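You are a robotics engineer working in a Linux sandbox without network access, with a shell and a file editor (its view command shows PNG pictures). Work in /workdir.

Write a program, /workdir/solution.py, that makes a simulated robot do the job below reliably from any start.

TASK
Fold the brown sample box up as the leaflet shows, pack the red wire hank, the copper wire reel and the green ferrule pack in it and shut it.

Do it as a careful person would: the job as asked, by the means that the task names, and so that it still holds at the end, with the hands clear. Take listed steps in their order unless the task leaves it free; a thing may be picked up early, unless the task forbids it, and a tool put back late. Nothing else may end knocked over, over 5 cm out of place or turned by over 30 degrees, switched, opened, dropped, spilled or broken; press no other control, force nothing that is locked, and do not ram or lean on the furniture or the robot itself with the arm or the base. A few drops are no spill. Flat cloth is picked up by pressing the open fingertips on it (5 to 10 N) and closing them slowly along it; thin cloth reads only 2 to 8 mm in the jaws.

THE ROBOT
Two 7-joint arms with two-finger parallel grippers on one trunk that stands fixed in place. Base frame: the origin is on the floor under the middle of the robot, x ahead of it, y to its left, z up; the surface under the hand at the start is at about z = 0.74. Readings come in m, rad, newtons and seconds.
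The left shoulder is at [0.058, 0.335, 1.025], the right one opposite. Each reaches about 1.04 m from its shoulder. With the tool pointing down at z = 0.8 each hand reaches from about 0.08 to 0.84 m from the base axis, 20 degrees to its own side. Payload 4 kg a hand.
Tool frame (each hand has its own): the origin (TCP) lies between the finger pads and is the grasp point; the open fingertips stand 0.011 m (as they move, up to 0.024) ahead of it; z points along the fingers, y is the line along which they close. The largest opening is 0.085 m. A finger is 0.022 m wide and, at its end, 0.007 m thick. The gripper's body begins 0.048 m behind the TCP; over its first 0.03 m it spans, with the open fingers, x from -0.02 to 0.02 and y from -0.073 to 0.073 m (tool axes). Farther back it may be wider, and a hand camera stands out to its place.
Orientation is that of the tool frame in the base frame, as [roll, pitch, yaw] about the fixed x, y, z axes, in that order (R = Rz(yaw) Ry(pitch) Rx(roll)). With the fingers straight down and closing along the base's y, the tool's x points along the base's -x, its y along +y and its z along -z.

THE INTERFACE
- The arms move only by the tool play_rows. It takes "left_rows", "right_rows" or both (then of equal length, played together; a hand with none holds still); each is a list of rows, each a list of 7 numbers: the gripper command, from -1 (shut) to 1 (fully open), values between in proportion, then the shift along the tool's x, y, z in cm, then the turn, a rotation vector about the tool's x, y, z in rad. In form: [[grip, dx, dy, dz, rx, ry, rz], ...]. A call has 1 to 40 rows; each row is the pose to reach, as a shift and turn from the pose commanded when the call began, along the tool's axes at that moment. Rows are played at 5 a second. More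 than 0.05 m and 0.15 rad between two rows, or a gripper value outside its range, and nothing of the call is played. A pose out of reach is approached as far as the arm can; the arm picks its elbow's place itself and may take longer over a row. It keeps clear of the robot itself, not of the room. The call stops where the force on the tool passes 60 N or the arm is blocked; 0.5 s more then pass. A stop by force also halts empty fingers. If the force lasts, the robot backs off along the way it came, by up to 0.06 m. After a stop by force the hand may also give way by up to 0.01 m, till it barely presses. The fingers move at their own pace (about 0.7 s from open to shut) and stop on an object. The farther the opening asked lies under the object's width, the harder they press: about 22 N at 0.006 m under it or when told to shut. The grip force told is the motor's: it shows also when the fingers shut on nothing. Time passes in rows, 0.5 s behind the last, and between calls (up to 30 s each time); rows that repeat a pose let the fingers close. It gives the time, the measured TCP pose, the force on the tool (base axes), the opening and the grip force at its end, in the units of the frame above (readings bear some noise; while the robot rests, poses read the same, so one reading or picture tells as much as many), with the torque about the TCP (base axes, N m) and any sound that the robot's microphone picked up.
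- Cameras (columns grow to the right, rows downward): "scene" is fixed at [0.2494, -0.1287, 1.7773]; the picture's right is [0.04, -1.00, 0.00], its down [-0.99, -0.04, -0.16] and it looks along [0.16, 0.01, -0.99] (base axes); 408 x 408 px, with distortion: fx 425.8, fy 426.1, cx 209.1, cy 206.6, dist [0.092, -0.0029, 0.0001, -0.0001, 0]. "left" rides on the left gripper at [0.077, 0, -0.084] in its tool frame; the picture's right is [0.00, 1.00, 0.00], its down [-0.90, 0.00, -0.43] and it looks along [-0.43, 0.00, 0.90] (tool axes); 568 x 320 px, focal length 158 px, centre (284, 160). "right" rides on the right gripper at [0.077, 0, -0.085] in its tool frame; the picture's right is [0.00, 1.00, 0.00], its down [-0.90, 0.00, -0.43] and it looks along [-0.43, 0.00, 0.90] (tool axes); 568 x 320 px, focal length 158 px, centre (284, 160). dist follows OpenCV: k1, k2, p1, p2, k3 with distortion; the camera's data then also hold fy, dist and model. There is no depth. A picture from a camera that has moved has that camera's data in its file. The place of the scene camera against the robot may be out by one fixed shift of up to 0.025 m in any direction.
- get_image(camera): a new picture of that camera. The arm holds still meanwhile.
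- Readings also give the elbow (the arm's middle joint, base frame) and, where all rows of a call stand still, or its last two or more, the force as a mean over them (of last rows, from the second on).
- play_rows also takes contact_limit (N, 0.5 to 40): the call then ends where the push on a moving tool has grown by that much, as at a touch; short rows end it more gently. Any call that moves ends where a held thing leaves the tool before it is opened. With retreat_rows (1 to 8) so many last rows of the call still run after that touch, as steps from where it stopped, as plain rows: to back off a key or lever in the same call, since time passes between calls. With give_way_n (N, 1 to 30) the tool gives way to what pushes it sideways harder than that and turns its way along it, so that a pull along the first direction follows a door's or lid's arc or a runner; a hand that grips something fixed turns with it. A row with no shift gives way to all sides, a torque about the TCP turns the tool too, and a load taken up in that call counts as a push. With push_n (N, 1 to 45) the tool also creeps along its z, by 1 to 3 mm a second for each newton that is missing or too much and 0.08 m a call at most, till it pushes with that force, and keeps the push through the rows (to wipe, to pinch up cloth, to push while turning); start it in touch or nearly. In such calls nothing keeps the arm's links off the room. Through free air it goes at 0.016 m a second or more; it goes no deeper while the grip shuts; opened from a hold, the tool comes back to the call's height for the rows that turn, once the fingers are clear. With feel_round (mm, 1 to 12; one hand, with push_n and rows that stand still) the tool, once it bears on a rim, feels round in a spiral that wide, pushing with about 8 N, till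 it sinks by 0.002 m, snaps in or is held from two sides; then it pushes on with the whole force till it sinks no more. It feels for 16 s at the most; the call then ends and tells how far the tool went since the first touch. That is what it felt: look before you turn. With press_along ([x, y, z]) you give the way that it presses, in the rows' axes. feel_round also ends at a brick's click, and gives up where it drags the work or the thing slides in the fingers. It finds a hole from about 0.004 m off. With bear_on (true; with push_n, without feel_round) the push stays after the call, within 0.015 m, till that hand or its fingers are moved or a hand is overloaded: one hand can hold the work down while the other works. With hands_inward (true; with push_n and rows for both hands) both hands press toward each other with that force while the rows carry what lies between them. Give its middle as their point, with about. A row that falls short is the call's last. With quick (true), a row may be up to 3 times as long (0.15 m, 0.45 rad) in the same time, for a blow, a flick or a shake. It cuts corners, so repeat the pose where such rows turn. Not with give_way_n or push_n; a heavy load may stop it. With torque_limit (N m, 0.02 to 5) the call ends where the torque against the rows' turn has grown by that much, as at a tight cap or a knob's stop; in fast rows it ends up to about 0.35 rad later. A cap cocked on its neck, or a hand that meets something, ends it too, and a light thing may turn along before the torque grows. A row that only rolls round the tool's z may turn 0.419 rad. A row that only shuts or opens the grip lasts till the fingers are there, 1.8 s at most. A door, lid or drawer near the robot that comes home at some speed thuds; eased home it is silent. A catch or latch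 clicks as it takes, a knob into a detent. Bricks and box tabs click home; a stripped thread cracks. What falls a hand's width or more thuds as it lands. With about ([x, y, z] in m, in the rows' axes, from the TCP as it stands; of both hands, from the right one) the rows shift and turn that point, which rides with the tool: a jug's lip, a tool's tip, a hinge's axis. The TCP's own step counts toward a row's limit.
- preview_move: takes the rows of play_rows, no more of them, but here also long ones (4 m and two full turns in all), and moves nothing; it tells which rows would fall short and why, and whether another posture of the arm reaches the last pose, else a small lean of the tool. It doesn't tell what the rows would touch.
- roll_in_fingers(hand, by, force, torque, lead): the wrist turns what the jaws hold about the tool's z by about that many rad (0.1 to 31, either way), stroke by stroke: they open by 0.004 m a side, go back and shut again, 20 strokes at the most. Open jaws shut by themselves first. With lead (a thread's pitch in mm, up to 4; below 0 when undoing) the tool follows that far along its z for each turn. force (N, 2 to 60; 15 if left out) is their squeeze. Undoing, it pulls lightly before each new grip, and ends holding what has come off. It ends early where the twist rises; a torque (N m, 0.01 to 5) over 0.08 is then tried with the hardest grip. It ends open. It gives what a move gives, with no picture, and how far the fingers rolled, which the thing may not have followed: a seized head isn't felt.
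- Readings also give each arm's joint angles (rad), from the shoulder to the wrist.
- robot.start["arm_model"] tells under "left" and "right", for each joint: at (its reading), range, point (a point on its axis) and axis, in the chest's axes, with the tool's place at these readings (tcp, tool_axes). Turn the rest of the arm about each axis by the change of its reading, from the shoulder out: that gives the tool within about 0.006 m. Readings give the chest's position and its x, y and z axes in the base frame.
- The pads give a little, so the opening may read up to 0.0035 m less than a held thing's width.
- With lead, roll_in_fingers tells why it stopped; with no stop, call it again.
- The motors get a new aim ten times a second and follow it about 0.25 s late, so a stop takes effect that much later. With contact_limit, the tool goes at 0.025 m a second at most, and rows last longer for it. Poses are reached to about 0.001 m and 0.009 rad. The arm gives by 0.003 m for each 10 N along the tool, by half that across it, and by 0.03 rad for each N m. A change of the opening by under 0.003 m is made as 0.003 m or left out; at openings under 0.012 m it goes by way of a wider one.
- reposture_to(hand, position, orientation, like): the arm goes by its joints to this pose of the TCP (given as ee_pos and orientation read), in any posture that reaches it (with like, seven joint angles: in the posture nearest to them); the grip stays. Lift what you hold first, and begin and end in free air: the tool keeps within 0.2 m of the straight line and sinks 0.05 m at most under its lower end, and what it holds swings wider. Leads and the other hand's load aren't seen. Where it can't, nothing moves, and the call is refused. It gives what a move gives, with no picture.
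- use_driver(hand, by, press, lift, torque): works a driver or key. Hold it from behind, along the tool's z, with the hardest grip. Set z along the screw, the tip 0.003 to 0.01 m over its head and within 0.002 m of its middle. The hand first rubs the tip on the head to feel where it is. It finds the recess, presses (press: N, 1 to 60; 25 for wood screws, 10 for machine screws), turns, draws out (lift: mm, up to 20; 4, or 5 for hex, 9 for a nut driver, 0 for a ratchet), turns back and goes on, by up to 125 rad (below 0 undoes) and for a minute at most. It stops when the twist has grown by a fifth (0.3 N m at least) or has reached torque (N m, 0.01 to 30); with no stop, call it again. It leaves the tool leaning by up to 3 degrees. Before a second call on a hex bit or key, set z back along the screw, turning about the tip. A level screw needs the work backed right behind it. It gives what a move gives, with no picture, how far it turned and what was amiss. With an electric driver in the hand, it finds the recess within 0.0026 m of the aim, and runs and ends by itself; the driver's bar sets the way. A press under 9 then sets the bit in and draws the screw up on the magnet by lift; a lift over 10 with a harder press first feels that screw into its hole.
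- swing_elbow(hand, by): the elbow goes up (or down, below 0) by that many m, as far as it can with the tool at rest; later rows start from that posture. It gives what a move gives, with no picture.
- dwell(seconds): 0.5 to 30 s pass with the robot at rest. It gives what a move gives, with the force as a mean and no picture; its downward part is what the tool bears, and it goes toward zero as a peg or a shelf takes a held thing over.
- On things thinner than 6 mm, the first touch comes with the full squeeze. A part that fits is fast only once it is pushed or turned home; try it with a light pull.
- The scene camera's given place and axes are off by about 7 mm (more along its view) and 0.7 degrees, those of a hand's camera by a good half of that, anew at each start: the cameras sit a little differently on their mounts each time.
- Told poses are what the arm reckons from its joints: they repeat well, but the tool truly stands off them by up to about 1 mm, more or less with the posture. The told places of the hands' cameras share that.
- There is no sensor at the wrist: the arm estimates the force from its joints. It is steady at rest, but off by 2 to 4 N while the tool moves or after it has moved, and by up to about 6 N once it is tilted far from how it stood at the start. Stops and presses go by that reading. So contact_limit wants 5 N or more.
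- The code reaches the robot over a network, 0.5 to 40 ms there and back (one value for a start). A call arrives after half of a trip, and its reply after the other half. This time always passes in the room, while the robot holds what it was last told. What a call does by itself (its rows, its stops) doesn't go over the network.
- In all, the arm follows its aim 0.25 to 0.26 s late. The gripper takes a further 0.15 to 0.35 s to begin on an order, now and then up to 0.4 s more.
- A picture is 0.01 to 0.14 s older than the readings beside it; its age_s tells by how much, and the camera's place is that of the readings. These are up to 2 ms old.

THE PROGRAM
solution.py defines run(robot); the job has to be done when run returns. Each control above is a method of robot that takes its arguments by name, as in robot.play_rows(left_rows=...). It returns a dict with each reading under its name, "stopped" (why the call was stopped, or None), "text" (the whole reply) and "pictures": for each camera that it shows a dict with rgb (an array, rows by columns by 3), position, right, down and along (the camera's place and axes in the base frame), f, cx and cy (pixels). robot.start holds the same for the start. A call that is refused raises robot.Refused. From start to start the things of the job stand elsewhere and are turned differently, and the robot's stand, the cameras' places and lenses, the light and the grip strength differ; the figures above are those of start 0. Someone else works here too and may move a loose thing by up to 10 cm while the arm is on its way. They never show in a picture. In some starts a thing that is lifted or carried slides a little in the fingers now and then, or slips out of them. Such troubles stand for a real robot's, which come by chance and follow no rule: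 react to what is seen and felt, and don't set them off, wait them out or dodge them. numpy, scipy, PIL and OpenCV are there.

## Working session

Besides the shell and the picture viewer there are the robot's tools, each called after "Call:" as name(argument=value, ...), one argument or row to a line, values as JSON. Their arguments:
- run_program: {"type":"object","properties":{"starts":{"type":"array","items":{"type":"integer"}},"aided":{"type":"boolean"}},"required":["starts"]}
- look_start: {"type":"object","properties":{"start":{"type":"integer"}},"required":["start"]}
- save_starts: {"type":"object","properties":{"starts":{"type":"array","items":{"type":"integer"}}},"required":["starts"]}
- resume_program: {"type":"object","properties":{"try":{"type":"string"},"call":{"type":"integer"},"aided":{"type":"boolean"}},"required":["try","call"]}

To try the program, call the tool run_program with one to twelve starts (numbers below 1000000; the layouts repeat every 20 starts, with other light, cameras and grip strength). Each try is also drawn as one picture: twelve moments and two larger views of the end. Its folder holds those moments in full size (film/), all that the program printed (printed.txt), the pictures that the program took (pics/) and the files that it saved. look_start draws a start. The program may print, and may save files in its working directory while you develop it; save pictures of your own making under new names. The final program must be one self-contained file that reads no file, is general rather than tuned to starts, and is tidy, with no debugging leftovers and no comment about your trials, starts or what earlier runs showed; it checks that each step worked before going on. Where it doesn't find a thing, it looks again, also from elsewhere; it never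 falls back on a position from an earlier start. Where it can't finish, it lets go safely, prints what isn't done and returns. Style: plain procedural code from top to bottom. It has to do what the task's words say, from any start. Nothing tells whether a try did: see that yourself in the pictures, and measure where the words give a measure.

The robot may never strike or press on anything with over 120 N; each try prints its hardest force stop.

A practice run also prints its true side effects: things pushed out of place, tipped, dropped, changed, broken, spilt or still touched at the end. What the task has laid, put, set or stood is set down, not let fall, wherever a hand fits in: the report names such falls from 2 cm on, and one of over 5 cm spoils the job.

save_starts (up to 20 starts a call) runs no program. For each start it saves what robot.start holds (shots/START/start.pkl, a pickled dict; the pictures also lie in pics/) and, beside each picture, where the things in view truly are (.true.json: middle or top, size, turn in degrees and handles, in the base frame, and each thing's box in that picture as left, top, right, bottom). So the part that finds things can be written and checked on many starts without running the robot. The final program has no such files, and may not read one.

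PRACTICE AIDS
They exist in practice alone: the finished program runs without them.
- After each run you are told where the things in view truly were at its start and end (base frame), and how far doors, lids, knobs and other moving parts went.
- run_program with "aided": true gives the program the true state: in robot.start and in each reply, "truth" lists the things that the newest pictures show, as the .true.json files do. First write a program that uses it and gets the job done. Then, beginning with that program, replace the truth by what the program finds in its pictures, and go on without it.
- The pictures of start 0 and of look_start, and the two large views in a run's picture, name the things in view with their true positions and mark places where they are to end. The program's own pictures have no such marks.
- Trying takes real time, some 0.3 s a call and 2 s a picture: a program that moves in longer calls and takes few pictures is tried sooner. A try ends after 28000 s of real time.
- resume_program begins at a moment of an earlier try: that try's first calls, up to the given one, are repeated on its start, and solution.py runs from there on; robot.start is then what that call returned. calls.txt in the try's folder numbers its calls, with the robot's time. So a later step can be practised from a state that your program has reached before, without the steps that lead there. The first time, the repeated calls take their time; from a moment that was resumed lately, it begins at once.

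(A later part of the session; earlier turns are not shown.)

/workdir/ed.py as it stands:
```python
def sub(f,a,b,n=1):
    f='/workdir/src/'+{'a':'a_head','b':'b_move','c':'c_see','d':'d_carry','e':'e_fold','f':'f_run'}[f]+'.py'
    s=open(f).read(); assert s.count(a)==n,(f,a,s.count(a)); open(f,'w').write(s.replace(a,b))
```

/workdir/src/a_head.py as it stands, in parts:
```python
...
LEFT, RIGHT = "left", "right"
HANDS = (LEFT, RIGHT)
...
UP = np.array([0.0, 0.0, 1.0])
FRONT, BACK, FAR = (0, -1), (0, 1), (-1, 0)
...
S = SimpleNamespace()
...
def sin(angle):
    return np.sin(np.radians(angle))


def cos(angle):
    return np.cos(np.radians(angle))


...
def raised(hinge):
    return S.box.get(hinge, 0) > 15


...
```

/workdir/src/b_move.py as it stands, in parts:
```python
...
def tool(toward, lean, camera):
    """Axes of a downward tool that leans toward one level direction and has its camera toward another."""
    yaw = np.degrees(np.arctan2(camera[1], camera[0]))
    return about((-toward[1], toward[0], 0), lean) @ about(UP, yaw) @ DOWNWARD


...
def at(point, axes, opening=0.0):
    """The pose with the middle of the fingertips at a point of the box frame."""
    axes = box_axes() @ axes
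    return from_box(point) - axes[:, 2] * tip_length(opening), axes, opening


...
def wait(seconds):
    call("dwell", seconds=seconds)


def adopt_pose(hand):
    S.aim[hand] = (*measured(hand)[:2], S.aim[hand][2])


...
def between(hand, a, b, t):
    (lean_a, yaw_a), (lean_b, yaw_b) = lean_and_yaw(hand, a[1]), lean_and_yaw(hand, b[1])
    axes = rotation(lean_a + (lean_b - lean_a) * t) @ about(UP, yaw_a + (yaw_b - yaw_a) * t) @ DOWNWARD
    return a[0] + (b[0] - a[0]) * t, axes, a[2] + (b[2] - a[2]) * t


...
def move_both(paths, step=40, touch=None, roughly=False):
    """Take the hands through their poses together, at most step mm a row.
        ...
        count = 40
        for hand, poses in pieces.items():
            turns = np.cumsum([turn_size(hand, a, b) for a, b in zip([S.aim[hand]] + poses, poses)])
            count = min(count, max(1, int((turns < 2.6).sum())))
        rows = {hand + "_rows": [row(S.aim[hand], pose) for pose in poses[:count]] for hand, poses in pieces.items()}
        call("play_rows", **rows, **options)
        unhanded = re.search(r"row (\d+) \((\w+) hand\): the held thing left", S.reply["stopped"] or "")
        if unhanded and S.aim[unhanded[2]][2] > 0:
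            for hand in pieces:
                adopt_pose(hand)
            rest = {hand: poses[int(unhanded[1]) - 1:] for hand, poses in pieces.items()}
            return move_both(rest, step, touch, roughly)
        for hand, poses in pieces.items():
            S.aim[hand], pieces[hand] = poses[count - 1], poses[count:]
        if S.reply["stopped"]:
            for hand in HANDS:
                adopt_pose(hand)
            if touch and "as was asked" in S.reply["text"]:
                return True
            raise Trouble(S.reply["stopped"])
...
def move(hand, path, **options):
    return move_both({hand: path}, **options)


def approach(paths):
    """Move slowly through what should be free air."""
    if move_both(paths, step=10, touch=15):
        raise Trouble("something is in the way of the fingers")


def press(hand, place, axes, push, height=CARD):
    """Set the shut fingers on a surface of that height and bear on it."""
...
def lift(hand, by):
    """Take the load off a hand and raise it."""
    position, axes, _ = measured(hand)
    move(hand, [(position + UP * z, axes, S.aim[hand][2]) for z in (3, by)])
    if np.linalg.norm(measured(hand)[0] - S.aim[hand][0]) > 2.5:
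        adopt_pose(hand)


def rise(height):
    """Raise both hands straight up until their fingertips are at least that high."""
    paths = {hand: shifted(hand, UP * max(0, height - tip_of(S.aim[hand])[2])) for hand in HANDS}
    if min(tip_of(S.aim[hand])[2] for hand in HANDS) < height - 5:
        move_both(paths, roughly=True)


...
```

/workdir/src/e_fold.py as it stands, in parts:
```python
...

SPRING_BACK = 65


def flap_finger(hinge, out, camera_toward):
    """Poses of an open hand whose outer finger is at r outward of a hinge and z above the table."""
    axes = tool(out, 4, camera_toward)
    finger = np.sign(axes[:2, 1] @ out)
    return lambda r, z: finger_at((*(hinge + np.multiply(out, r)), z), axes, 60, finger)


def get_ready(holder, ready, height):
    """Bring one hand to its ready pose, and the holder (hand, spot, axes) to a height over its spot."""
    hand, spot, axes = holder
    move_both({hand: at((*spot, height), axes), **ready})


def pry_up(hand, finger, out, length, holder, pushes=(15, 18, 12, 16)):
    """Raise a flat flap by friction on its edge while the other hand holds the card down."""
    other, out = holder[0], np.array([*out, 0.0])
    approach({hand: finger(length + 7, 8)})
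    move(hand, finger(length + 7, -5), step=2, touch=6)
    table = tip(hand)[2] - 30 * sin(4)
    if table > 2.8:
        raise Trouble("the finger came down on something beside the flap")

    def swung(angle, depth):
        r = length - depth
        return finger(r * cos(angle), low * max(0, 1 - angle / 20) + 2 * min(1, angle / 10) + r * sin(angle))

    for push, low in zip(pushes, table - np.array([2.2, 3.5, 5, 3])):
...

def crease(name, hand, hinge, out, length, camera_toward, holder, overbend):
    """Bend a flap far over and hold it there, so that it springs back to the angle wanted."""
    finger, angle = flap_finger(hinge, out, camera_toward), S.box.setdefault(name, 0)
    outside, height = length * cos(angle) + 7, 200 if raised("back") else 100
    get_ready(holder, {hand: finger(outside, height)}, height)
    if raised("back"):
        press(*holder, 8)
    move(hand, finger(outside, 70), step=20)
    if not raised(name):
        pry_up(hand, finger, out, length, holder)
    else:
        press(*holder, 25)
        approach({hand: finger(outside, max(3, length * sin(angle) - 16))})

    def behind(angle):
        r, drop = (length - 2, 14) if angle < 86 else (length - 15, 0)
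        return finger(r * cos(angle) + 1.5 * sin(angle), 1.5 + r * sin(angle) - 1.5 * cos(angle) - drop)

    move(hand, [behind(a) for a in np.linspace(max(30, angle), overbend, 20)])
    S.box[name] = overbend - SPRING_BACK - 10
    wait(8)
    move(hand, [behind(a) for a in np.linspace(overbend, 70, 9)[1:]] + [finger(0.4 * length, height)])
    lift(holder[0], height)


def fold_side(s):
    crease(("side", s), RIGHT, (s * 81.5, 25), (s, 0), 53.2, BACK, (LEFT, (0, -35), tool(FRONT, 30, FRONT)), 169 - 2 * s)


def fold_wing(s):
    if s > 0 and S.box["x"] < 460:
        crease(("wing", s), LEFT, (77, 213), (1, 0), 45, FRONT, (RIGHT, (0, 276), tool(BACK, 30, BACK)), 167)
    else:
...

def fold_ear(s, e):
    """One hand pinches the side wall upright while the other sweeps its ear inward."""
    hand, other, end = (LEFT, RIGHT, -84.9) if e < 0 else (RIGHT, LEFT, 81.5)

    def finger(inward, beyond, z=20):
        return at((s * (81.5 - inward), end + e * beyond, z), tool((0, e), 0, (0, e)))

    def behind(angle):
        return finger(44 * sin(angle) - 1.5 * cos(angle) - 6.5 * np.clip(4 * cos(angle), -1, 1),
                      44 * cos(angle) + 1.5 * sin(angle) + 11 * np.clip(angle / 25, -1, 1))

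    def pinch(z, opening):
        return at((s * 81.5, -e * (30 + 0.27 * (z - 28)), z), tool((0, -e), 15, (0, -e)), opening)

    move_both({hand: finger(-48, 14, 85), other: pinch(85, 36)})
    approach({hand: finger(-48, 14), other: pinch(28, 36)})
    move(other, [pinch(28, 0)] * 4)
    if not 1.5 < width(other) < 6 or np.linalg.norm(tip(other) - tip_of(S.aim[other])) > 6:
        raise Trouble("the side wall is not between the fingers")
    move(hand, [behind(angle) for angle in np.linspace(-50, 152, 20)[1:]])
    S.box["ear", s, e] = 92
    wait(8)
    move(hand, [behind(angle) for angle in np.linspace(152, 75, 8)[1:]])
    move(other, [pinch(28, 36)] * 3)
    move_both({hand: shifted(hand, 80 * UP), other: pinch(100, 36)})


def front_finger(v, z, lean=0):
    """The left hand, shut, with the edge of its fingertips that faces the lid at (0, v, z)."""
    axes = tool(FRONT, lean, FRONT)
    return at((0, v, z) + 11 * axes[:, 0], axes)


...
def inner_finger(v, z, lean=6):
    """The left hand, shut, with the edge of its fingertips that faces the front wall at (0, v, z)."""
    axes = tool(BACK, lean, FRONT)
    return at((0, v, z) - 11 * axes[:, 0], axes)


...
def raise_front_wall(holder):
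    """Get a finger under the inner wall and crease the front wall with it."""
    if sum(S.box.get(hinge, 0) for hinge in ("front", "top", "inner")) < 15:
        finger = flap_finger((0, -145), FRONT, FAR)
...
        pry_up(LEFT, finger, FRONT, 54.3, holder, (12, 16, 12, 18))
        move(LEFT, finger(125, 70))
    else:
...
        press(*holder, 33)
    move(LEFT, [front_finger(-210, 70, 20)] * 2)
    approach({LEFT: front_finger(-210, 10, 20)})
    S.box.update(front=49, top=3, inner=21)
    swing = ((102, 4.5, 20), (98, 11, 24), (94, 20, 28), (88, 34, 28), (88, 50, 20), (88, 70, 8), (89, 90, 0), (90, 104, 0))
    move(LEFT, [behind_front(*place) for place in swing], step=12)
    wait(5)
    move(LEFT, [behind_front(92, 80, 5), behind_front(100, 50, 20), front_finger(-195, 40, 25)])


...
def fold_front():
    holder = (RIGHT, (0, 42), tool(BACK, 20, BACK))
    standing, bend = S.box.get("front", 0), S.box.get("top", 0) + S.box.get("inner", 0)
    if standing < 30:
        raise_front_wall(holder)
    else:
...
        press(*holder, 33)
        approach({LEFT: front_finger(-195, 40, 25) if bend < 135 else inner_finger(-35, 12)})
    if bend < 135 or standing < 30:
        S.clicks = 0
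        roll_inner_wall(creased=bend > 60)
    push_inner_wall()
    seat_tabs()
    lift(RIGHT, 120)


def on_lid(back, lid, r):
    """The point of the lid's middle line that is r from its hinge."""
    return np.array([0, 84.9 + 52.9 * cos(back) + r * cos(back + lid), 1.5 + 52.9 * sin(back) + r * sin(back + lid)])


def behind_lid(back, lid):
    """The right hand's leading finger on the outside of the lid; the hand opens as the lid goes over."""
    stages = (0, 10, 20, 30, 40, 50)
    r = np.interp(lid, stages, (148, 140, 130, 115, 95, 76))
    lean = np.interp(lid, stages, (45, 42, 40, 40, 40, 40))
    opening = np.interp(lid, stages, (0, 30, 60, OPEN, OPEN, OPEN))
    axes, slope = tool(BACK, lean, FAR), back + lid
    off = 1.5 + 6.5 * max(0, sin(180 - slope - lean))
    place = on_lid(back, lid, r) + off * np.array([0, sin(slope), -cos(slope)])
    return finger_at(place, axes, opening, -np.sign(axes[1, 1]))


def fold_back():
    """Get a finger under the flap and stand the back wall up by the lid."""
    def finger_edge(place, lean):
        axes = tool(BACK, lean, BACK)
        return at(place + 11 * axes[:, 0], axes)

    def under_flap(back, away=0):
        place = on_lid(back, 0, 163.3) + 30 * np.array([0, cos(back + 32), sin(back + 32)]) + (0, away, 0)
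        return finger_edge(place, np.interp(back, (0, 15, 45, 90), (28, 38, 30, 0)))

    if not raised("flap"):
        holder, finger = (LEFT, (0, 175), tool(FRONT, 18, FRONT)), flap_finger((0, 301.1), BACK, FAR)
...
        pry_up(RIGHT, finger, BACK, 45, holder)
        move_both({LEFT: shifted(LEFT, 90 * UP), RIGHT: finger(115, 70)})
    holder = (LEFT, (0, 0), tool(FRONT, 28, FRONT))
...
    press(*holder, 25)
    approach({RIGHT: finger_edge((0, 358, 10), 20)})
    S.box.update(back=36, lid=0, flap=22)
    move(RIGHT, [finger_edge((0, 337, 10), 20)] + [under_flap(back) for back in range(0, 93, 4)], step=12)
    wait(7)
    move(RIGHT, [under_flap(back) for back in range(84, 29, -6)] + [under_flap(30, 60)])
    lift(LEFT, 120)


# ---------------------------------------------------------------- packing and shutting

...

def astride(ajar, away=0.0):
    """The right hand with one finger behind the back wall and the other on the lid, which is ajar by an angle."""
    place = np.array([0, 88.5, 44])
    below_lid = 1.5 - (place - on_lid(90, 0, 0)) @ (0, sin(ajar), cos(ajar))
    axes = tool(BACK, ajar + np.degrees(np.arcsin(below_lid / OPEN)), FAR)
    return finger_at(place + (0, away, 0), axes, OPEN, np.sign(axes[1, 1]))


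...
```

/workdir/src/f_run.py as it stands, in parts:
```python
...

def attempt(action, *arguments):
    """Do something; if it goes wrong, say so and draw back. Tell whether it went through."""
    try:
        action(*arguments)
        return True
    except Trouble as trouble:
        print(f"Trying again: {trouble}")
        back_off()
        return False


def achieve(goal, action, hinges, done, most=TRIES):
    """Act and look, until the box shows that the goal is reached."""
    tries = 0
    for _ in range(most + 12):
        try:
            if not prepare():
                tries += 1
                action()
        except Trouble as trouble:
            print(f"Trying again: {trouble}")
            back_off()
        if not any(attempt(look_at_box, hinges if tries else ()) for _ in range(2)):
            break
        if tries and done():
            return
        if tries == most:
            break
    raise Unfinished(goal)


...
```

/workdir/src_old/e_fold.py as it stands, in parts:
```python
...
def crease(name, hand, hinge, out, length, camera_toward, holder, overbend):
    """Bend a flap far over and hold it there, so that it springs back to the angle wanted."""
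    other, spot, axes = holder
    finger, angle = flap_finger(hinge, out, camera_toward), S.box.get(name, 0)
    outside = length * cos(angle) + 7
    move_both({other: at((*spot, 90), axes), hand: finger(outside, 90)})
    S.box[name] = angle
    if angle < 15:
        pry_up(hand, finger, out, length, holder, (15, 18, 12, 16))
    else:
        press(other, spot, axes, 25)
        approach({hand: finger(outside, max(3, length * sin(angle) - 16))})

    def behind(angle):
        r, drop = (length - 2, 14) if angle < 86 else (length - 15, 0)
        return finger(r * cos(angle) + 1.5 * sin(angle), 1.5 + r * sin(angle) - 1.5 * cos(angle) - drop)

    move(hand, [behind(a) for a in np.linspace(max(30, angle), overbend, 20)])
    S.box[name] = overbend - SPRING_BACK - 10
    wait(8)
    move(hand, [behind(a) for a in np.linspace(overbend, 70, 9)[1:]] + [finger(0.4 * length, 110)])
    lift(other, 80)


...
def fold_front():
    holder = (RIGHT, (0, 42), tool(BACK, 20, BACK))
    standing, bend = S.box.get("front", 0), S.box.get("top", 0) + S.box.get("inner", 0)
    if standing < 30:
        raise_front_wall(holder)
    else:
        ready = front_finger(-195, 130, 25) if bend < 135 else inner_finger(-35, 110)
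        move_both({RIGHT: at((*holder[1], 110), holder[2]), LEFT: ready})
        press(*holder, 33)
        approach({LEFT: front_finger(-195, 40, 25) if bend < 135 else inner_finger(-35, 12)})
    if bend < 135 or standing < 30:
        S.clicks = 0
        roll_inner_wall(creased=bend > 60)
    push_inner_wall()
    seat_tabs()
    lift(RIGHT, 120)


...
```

```bash
cd /workdir; python3 - <<'E'
from ed import sub
s=open('src/e_fold.py').read()
a=s.index('def get_ready('); b=s.index('def pry_up(')
s=s[:a]+s[b:]
a=s.index('def crease('); b=s.index('    def behind(angle):')
s=s[:a]+'''def crease(name, hand, hinge, out, length, camera_toward, holder, overbend):
    """Bend a flap far over and hold it there, so that it springs back to the angle wanted."""
    finger, angle = flap_finger(hinge, out, camera_toward), S.box.setdefault(name, 0)
    outside = length * cos(angle) + 7
    move(hand, finger(outside, 90))
    if raised(name):
        press(*holder, 25)
        approach({hand: finger(outside + 3, max(3, length * sin(angle) - 16))})
    else:
        pry_up(hand, finger, out, length, holder)

'''+s[b:]
a=s.index('def fold_side(s):'); b=s.index('def fold_ear(')
s=s[:a]+'''def fold_side(s):
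    holder = (LEFT, (0, -35), tool(FRONT, 30, FRONT))
    move(LEFT, over_spot(holder))
    crease(("side", s), RIGHT, (s * 81.5, 25), (s, 0), 53.2, BACK, holder, 169 - 2 * s)


'''+s[b:]
a=s.index('def behind_lid(back, lid):'); b=s.index('def fold_back():')
behind=s[a:b]; s=s[:a]+s[b:]
s=s.replace('def astride(',behind+'def astride(')
s=s.replace('''# ---------------------------------------------------------------- packing and shutting''','''def lid_arc(holder):
    """The holder's poses from above the sprung lid down to its spot, with the lid laid on the table."""
    hand, (_, v), axes = holder
    upright, poses = tool(FRONT, 0, axes[:2, 0]), []
    for share in np.linspace(0, 1, 9):
        angle = (S.box["back"] + 15) * (1 - share)
        place = on_lid(angle, 0, v - 137.8) + 9 * np.array([0, -sin(angle), cos(angle)])
        poses.append(between(hand, at(place, upright), at(place, axes), share))
    return poses


def crease_on_lid(name, hand, hinge, out, camera_toward, holder, overbend):
    """Crease a wing or the flap with the lid laid on the table. That tips the box's body up, so set it down again."""
    other, arc = holder[0], lid_arc(holder)
    aside = at((hinge[0], 70 if hand == LEFT else 350, 220), tool(FRONT, 0, camera_toward), 60)
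    move_both({other: (arc[0][0] + 80 * UP, *arc[0][1:]), hand: aside})
    move(other, arc, step=15)
    if attempt(crease, name, hand, hinge, out, 45, camera_toward, holder, overbend):
        move(hand, aside)
        move(other, arc[::-1], step=15)
    rise(220)
    axes = tool(FRONT, 0, FRONT)
    move_both({LEFT: at((0, 30, 220), axes), RIGHT: at((0, 330, 220), tool(BACK, 0, BACK))})
    move(LEFT, [at((0, 84.9 - 85 * cos(angle), 7 + 85 * sin(angle)), axes) for angle in range(50, -1, -10)], step=20)
    wait(1)


def fold_wing(s):
    if s > 0 and S.box["x"] < 460:
        crease_on_lid(("wing", s), LEFT, (77, 213), (1, 0), FRONT, (RIGHT, (0, 276), tool(BACK, 30, BACK)), 167)
    else:
        crease_on_lid(("wing", s), RIGHT, (s * 77, 250), (s, 0), BACK, (LEFT, (0, 170), tool(FRONT, 20, FRONT)), 167)


def fold_flap():
    crease_on_lid("flap", RIGHT, (0, 301.1), BACK, FAR, (LEFT, (0, 175), tool(FRONT, 18, FRONT)), 130)


# ---------------------------------------------------------------- packing and shutting''')
s=s.replace('''def pry_up(''','''def over_spot(holder):
    """The pose in which a holder (hand, spot, axes) waits above the spot where it holds the card down."""
    return at((*holder[1], 100), holder[2])


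def pry_up(''')
open('src/e_fold.py','w').write(s)
sub('e','''[finger(0.4 * length, height)])
    lift(holder[0], height)''','''[finger(0.4 * length, 110)])
    lift(holder[0], 6)''')
sub('e','get_ready(holder, {LEFT: finger(61.3, 90)}, 90)','move_both({RIGHT: over_spot(holder), LEFT: finger(61.3, 90)})')
sub('e','get_ready(holder, {LEFT: front_finger(-210, 130, 20)}, 90)','move_both({RIGHT: over_spot(holder), LEFT: front_finger(-210, 130, 20)})')
sub('e','get_ready(holder, {LEFT: front_finger(-195, 130, 25) if bend < 135 else inner_finger(-35, 110)}, 110)','''ready = front_finger(-195, 130, 25) if bend < 135 else inner_finger(-35, 110)
        move_both({RIGHT: over_spot(holder), LEFT: ready})''')
sub('e','get_ready(holder, {RIGHT: finger(52, 90)}, 90)','move_both({LEFT: over_spot(holder), RIGHT: finger(52, 90)})')
sub('e','get_ready(holder, {RIGHT: finger_edge((0, 365, 80), 20)}, 100)','move_both({LEFT: over_spot(holder), RIGHT: finger_edge((0, 365, 80), 20)})')
sub('e','tool(out, 4, camera_toward)','tool(out, FLAP_LEAN, camera_toward)')
sub('e','30 * sin(4)','30 * sin(FLAP_LEAN)')
sub('e','SPRING_BACK = 65\n','SPRING_BACK = 65\nFLAP_LEAN = 5.5\n')
sub('b','''            for hand in pieces:
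                adopt_pose(hand)
            rest = {hand: poses[int(unhanded[1]) - 1:] for hand, poses in pieces.items()}
''','''            rest = {hand: pieces[hand][int(unhanded[1]) - 1:] if hand in pieces else S.aim[hand] for hand in HANDS}
            for hand in HANDS:
                adopt_pose(hand)
''')
# attempt() belongs with the moves
s=open('src/f_run.py').read(); a=s.index('def attempt('); b=s.index('def achieve(')
open('src/f_run.py','w').write(s[:a]+s[b:])
t=open('src/b_move.py').read().rstrip('\n')+'\n\n\n'+s[a:b]; open('src/b_move.py','w').write(t)
E
./mk from=049_29:fold_lid
```

```text
resume /workdir/runs/049_start29 call 274
```

Call:
resume_program(
  try="049_start29",
  call=274,
  aided=true,
)

```text
start 29: the program ran to its end; ended at 869 s after 175 calls; force stops 0; side effects: none; picture: runs/050_start29/film.png
truly, at the start (base frame, m): brown sample box middle [0.425, -0.169, 0.741], turned -158.0 degrees; red wire hank middle [0.664, 0.032, 0.749], turned -90.0 degrees; brown sample box inside top [0.425, -0.171, 0.743], turned -158.0 degrees; copper wire reel middle [0.51, 0.098, 0.75], turned 94.0 degrees; green ferrule pack middle [0.389, 0.187, 0.75], turned 75.0 degrees; brown sample box left back ear middle [0.567, -0.233, 0.741], turned to 0.0 degrees (shut 90.0, open 0.0); brown sample box left side middle [0.525, -0.129, 0.741], turned to -0.0 degrees (shut 90.0, open 0.0); brown sample box back wall middle [0.467, -0.274, 0.741], turned to -0.0 degrees (shut 90.0, open 0.0); brown sample box left lid wing middle [0.599, -0.341, 0.741], turned to 0.0 degrees (shut 90.0, open 0.0); brown sample box lid middle [0.508, -0.374, 0.741], turned to 0.0 degrees (shut 90.0, open 0.0); brown sample box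 right back ear middle [0.367, -0.314, 0.741], turned to 0.0 degrees (shut 90.0, open 0.0); brown sample box left front ear middle [0.483, -0.024, 0.741], turned to -0.0 degrees (shut 90.0, open 0.0); brown sample box right side middle [0.324, -0.21, 0.741], turned to -0.0 degrees (shut 90.0, open 0.0); brown sample box front wall middle [0.382, -0.064, 0.741], turned to -0.0 degrees (shut 90.0, open 0.0); brown sample box wall top middle [0.371, -0.036, 0.741], turned to -0.0 degrees (shut 90.0, open 0.0); brown sample box right lid wing middle [0.418, -0.414, 0.741], turned to 0.0 degrees (shut 90.0, open 0.0)
truly, at the end (base frame, m): brown sample box wall top middle [0.434, 0.019, 0.795], turned to 89.1 degrees (shut 90.0, open 0.0); brown sample box lid middle [0.437, -0.071, 0.795], turned to 91.7 degrees (shut 90.0, open 0.0); brown sample box lid flap middle [0.434, 0.011, 0.774], turned to 88.0 degrees (shut 90.0, open 0.0); brown sample box front wall middle [0.434, 0.022, 0.768], turned to 89.5 degrees (shut 90.0, open 0.0); brown sample box right lid wing middle [0.361, -0.07, 0.775], turned to 94.1 degrees (shut 90.0, open 0.0); brown sample box back wall middle [0.44, -0.152, 0.768], turned to 87.7 degrees (shut 90.0, open 0.0); brown sample box left side middle [0.518, -0.062, 0.768], turned to 89.9 degrees (shut 90.0, open 0.0); brown sample box right side middle [0.355, -0.067, 0.768], turned to 89.8 degrees (shut 90.0, open 0.0); leaflet middle [0.805, -0.283, 0.873], turned -73.0 degrees
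truly, parts that move: brown sample box left back ear turns from 90 (shut) to 0 (open) degrees: 0 at the start, 0 to 91.7 on the way, 91.1 at the end; brown sample box left side turns from 90 (shut) to 0 (open) degrees: -0 at the start, -0 to 90 on the way, 89.9 at the end; brown sample box back wall turns from 90 (shut) to 0 (open) degrees: -0 at the start, -0.1 to 90.5 on the way, 87.7 at the end; brown sample box left lid wing turns from 90 (shut) to 0 (open) degrees: 0 at the start, 0 to 159.5 on the way, 94.6 at the end; brown sample box lid turns from 90 (shut) to 0 (open) degrees: 0 at the start, -1.3 to 91.7 on the way, 91.7 at the end; brown sample box right back ear turns from 90 (shut) to 0 (open) degrees: 0 at the start, 0 to 94.2 on the way, 91.5 at the end; brown sample box left front ear turns from 90 (shut) to 0 (open) degrees: -0 at the start, -0 to 89.6 on the way, 89.6 at the end; brown sample box right side turns from 90 (shut) to 0 (open) degrees: -0 at the start, -0 to 90 on the way, 89.8 at the end
The box is folded, packed and shut.
```

```bash
cd /workdir; ./vb 050_29 275 370 | head -70; ./lg 050_29 170 | grep -v "close\|carried"
```

```text
275 crease_on_lid:1215 l [77.2 70.2 220.9] F[-1.1 2. 1.4] w60.8 r [0.7 198.3 235.4] F[-0.6 -0.4 0.4] w0.0 flap=24 e++=94 s+=90 back=36 e-+=92 top=89 inner=90 s-=90
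276 crease_on_lid:1216 r [0.3 275.2 9.5] F[-0.1 -0.9 0.1] w0.0 back=30 front=90
277 crease:1011 l [99.2 213.7 93.7] F[1.5 0.1 -1.2] w60.8 
278 pry_up:979 l [99.5 213.6 11.8] F[0.2 1. 0.1] w60.8 
279 pry_up:980 l [99.1 213.3 3.2] F[-0.3 0.9 3.6] w60.8 stopped in row 7 (left hand): the force on the tool changed by as much as was asked
286 pry_up:991 l [95. 213.4 3.1] F[0.4 0.8 3.5] w61.3 
287 pry_up:992 l [91.1 213.3 3.1] F[5.1 0.1 3.7] w62.9 r [0.1 275.7 7.4] F[-7.6 -1.7 28.8] w0.0 
288 pry_up:995 l [90.1 213.6 2.5] F[13.1 -0.3 4.7] w64.8 r [0.2 275.8 7.4] F[-10.4 -2.7 27.8] w0.0 
289 pry_up:996 l [74.5 213.7 35.3] F[13.4 -3.4 8.1] w65.1 w+=48
290 pry_up:999 l [86.1 213.6 19.6] F[12. -0.9 6.6] w64.5 w+=23
291 pry_up:1000 l [100.2 213. 5.9] F[-0.2 1.4 2.3] w60.8 w+=21
292 crease:1022 l [17.9 214.6 16.7] F[-1.4 2. 6.2] w61.6 w+=158
293 crease:1024 
294 crease:1025 l [65.4 213.2 112.6] F[1.1 1. -0.2] w60.8 w+=94
295 lift:349 r [0.7 276.4 13.1] F[0. 0.3 0.5] w0.0 
296 crease_on_lid:1218 l [77.7 69.8 219.9] F[0.9 -0.1 1.2] w60.8 
297 crease_on_lid:1219 r [0.3 198.3 154.5] F[-0.1 -0.6 -0.2] w0.0 
299 crease_on_lid:1222 l [0.1 30.2 219.6] F[1. 0.5 0.9] w0.0 r [-0. 329.6 220.1] F[-0.3 -0.5 1.6] w0.0 
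300 crease_on_lid:1223 l [0.5 -0.1 7.] F[-0.3 1.8 2.5] w0.0 back=33
301 crease_on_lid:1224 
306 crease_on_lid:1215 l [-0.1 135.7 151.] F[-0.1 0.7 0.3] w0.0 r [-76.8 349.3 220.7] F[0.4 -0.2 0.4] w60.5 
307 crease_on_lid:1216 l [0.3 169.5 9.9] F[0.1 2.1 1.2] w0.0 back=30
308 crease:1011 r [-98.7 251. 93.3] F[-0.4 -0.3 0.5] w60.5 
309 pry_up:979 r [-98.7 251.7 11.] F[-0.8 0.3 0.6] w60.5 
310 pry_up:980 r [-101.3 251.5 2.1] F[-0.7 0.5 5.2] w61.6 
317 pry_up:991 r [-96. 251.1 2.8] F[-1.6 0.1 3.] w61.6 
318 pry_up:992 l [0.7 170.6 5.7] F[6.8 -1.1 33.9] w0.0 r [-89.9 250.7 2.8] F[-8.3 -0.4 1.8] w62.4 
319 pry_up:995 l [0.7 170.8 5.7] F[9.1 -3.1 35.3] w0.0 r [-88.6 251.1 4.7] F[-14.4 -0.1 0.6] w64.0 w-=3
320 pry_up:996 r [-70. 251.4 38.7] F[-10.8 0.1 4.] w63.7 w-=54
321 pry_up:999 r [-83. 251.6 23.8] F[-10.4 0.2 3.7] w63.2 w-=28
322 pry_up:1000 r [-98.7 251. 6.] F[-0.3 0.4 0.4] w60.5 w-=24
323 crease:1022 r [-19.5 250. 15.7] F[-0.8 -1.2 4.6] w61.6 w-=157
324 crease:1024 w-=160
325 crease:1025 r [-64.3 250.5 113.1] F[-0.9 0.9 -0.1] w60.5 w-=95
326 lift:349 l [1. 170.9 10.8] F[0.5 0.1 2.5] w0.0 
327 crease_on_lid:1218 r [-77.1 349.6 219.5] F[-0.9 0.5 0.9] w60.5 
328 crease_on_lid:1219 l [0.4 135.7 69.6] F[-0. 2.2 0.1] w0.0 
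330 crease_on_lid:1222 l [0.5 30.7 219.4] F[0.2 3.4 0.] w0.0 r [0.7 330.3 220.] F[-0.6 1. -0.7] w0.0 
331 crease_on_lid:1223 l [0.8 -0.2 6.1] F[-0.1 1.9 1.4] w0.0 back=32
332 crease_on_lid:1224 
337 crease_on_lid:1215 l [-0.7 140.1 153.9] F[-1.1 -0.7 1.2] w0.0 r [-0.1 350. 220.7] F[1.7 -0.9 0.1] w60.5 
338 crease_on_lid:1216 l [-0.3 175.3 10.5] F[0. 1.2 1.2] w0.0 back=30
339 crease:1011 r [0.7 319.1 93.5] F[-1.4 0.1 -0.4] w60.5 
346 crease:1014 r [0.5 322. 6.8] F[-0.5 -0.7 1.3] w60.5 
347 crease:1022 r [0.4 253.6 30.5] F[0.9 1.8 3.7] w61.3 flap=123
348 crease:1024 
349 crease:1025 r [0.2 289.4 113.7] F[0.3 -1.1 1.7] w60.5 flap=72
350 lift:349 l [0.2 176.2 12.] F[1.1 -0.6 -1.1] w0.0 
351 crease_on_lid:1218 r [0.6 350.1 220.6] F[0.6 -0.1 0.1] w60.5 
352 crease_on_lid:1219 l [0.8 140.3 72.3] F[-0.6 0.4 0.7] w0.0 back=28
354 crease_on_lid:1222 l [0.5 30.3 219.4] F[0.1 2.1 -1.3] w0.0 r [0.2 330. 220.1] F[-0.3 -0.3 2.2] w0.0 
355 crease_on_lid:1223 l [0.2 0.8 6.4] F[-0.1 0.7 0.9] w0.0 
356 crease_on_lid:1224 
361 make_way_for:726 r [50.4 352.1 289.5] F[-0.8 -0.7 1.5] w84.8 
365 pick_up:809 l [-228.5 -92.1 70.7] F[-0.6 1.8 -0.4] w59.1 
366 pick_up:810 l [-229.2 -92. 3.1] F[-1. 0.7 0.3] w59.1 
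367 pick_up:813 l [-228.8 -91.9 1.9] F[-1.1 1.3 0.6] w38.9 
368 carry:852 l [-228.4 -92.1 35.8] F[-0.7 1.4 -1.4] w38.9 
369 carry:853 l [0.4 43.4 75.1] F[-0.2 0.6 1.8] w38.9 
370 carry:855 l [0.5 44.5 5.1] F[-0.4 1.1 1.2] w38.9 stopped in row 19 (left hand): the force on the tool changed by as much as was asked
/workdir/runs/050_start29
===== fold_lid call 274 t 507.4
look(1s) n=305 q=[0.99, 0.99] box [436.7 -66.3 182.2] err [ 1.2 -1.4 0. ] front=90/90 top=97/89 inner=93/90 back=33/33 flap=24/24 s+=91/90 w+=96/94 e+-=94/nan e++=92/94 s
look(1s) n=336 q=[1.0, 1.0] box [438.4 -66.6 181.8] err [ 1.5 -1.5 -0.1] w-=96/95
look(1s) n=360 q=[1.0, 1.0] box [438.3 -66.8 181.9] err [ 1.4 -1.7 0. ] back=28/28 flap=77/72
===== pack_things call 360 t None
look(1s) n=376 q=[1.0, 1.0] box [437.9 -66. 181.9] err [ 1.1 -0.9 0.1] 
look(1s) n=394 q=[1.0, 1.0] box [438.1 -66.5 181.9] err [ 1.3 -1.5 0.1] 
look(1s) n=412 q=[1.0, 1.0] box [437.8 -66.7 181.9] err [ 0.9 -1.6 0.1] 
===== shut_box call 414 t None
look(2s) n=449 q=[0.99, 0.99] box [437.6 -66.8 182. ] err [ 0.7 -0.8 0.1] back=88/88 lid=88/92 flap=88/88
PRINT 449 The box is folded, packed and shut.
END 449 None {'flap': 88.0, 'lid': 91.7, 'w-': 94.6, 'w+': 94.1, 'e++': 91.5, 's+': 89.8, 'back': 87.7, 'e-+': 91.1, 'top': 89.1, 'inner': 90.1, 's-': 89.9, 'front': 89.5
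 red [-0.8 46.2 12. ]
 cop [ 35. -18.1 13. ]
 gre [-34.2 -21.7 13. ]
```

```bash
cd /workdir; ./vb 050_29 415 449 "take_pic\|rise:"; ./vb 045_29 369 391 "take_pic\|rise:\|press"
```

```text
415 swing_lid_over:1313 l [-0.2 -76.2 130.] F[0.5 1.8 2.3] w0.0 r [0.2 377.4 261.9] F[1. -0.8 0.3] w0.0 
416 swing_lid_over:1314 r [-0.1 377.8 111.8] F[0.7 -0.4 -0.5] w0.0 
417 press:337 l [0.5 -76.4 69.4] F[-0.3 3.5 4.4] w0.0 
418 press:340 l [0.3 -76.2 63.] F[1.4 4.8 4.4] w0.0 
419 press:343 l [0.3 -75.7 62.7] F[1.4 4. 9.6] w0.0 
420 press:343 l [0.3 -75.3 62.5] F[0.9 4.1 15.9] w0.0 
421 press:343 l [0.3 -75.2 62.4] F[1.1 2.6 18.6] w0.0 
422 press:343 l [0.4 -75.3 62.5] F[0.4 4.5 20.1] w0.0 
423 swing_lid_over:1316 r [0.3 60.1 77.8] F[0.3 -1.4 2.4] w85.3 lid=48 back=90
424 swing_lid_over:1317 r [0.1 58.3 74.3] F[0.5 2.8 1.8] w85.3 
425 swing_lid_over:1318 l [-0. -113.1 66.2] F[0.6 1.6 3.9] w0.0 
426 shut_lid:1329 l [0.3 -113.3 37.7] F[-0.4 2.2 2.7] w0.0 
427 shut_lid:1331 l [0.4 -100.2 38.] F[1.4 -1. 1.8] w0.0 lid=50
428 shut_lid:1332 r [-0.3 50.9 65.] F[-0.7 0.5 1.8] w85.3 lid=67
429 shut_lid:1333 l [0.2 -120.8 70.] F[1.5 1.1 1.1] w0.0 
430 shut_lid:1334 l [0.5 -85.1 61.5] F[1. -0.3 0.7] w0.0 flap=100
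431 shut_lid:1336 r [-0.4 47.4 57.2] F[0.7 0.1 4.2] w86.4 flap=102 lid=82 back=88
432 shut_lid:1337 l [-0.1 -120.9 78.4] F[0.4 3.6 2.2] w0.0 back=90 flap=95
433 shut_lid:1339 r [0.3 46.5 52.8] F[0.1 -0.6 3.6] w85.3 lid=86
434 shut_lid:1339 r [0.3 45.8 50.9] F[-0.1 0. 2.1] w85.3 lid=89 flap=91
435 shut_lid:1343 l [-0.6 -78.9 100.9] F[-0.8 0.4 -0.4] w0.0 
436 press:337 l [0.2 -78.9 68.] F[0.5 1.2 2.1] w0.0 
437 press:340 l [0.2 -78.6 55.7] F[0.3 0.4 4.1] w0.0 lid=91 flap=89
438 press:343 l [0.2 -78.6 55.7] F[0.8 -0.1 6.7] w0.0 
439 press:343 l [0.2 -78.7 55.5] F[2.3 -0.1 12.] w0.0 
440 press:343 l [0.1 -78.7 55.5] F[1.1 0.6 11.8] w0.0 
441 press:343 l [0.2 -78.6 55.4] F[0.6 0.5 15.2] w0.0 
442 shut_lid:1345 
443 lift:349 r [1.1 46.2 181.2] F[-1.4 -1.4 0.] w85.3 
444 lift:349 l [0.2 -78.2 156.3] F[-0.8 2. -0.1] w0.0 back=88 e++=92
445 shut_lid:1348 
447 pictures_from:410 l [0.4 -99.3 290.6] F[-0.1 1.8 -0.7] w85.3 r [0.3 200.2 290.7] F[-1.4 -1.6 1.] w85.3 
369 shut_lid:1210 l [0.7 -99.6 37.9] F[0.2 -1.8 4.] w0.0 
370 shut_lid:1211 r [0.2 50.1 63.6] F[1. -1.1 1.9] w85.3 lid=68
371 shut_lid:1212 l [0.9 -121.2 69.8] F[-1.2 2.3 -0.3] w0.0 
372 shut_lid:1213 l [1. -84.6 61.6] F[1.5 0.2 0.7] w0.0 flap=100 lid=66
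373 shut_lid:1215 r [-0.1 47.4 56.6] F[0.6 1.9 4.6] w86.4 lid=83 back=87 e++=93
374 shut_lid:1216 l [0.7 -120.5 77.] F[-0.8 0.8 0.7] w0.0 flap=93
375 shut_lid:1218 r [0.2 47. 52.2] F[-0.5 1.6 0.8] w85.6 lid=86 back=90
376 shut_lid:1218 r [0.1 45.6 50.] F[0. 0.6 0.8] w85.3 lid=90 flap=91
377 shut_lid:1222 l [0.5 -79.5 100.2] F[-0.3 0.7 -0.1] w0.0 
384 shut_lid:1224 
385 lift:348 r [0. 45.1 180.5] F[-1.1 1. -0.2] w85.3 
386 lift:348 l [2. -78.8 155.7] F[0.8 1. -0.2] w0.0 e-+=90
387 shut_lid:1227 
389 pictures_from:397 l [0.8 -99.8 289.8] F[0.1 2. 0.5] w85.3 r [-0.4 199.8 289.9] F[1.3 -0.5 -1.] w85.3 
```

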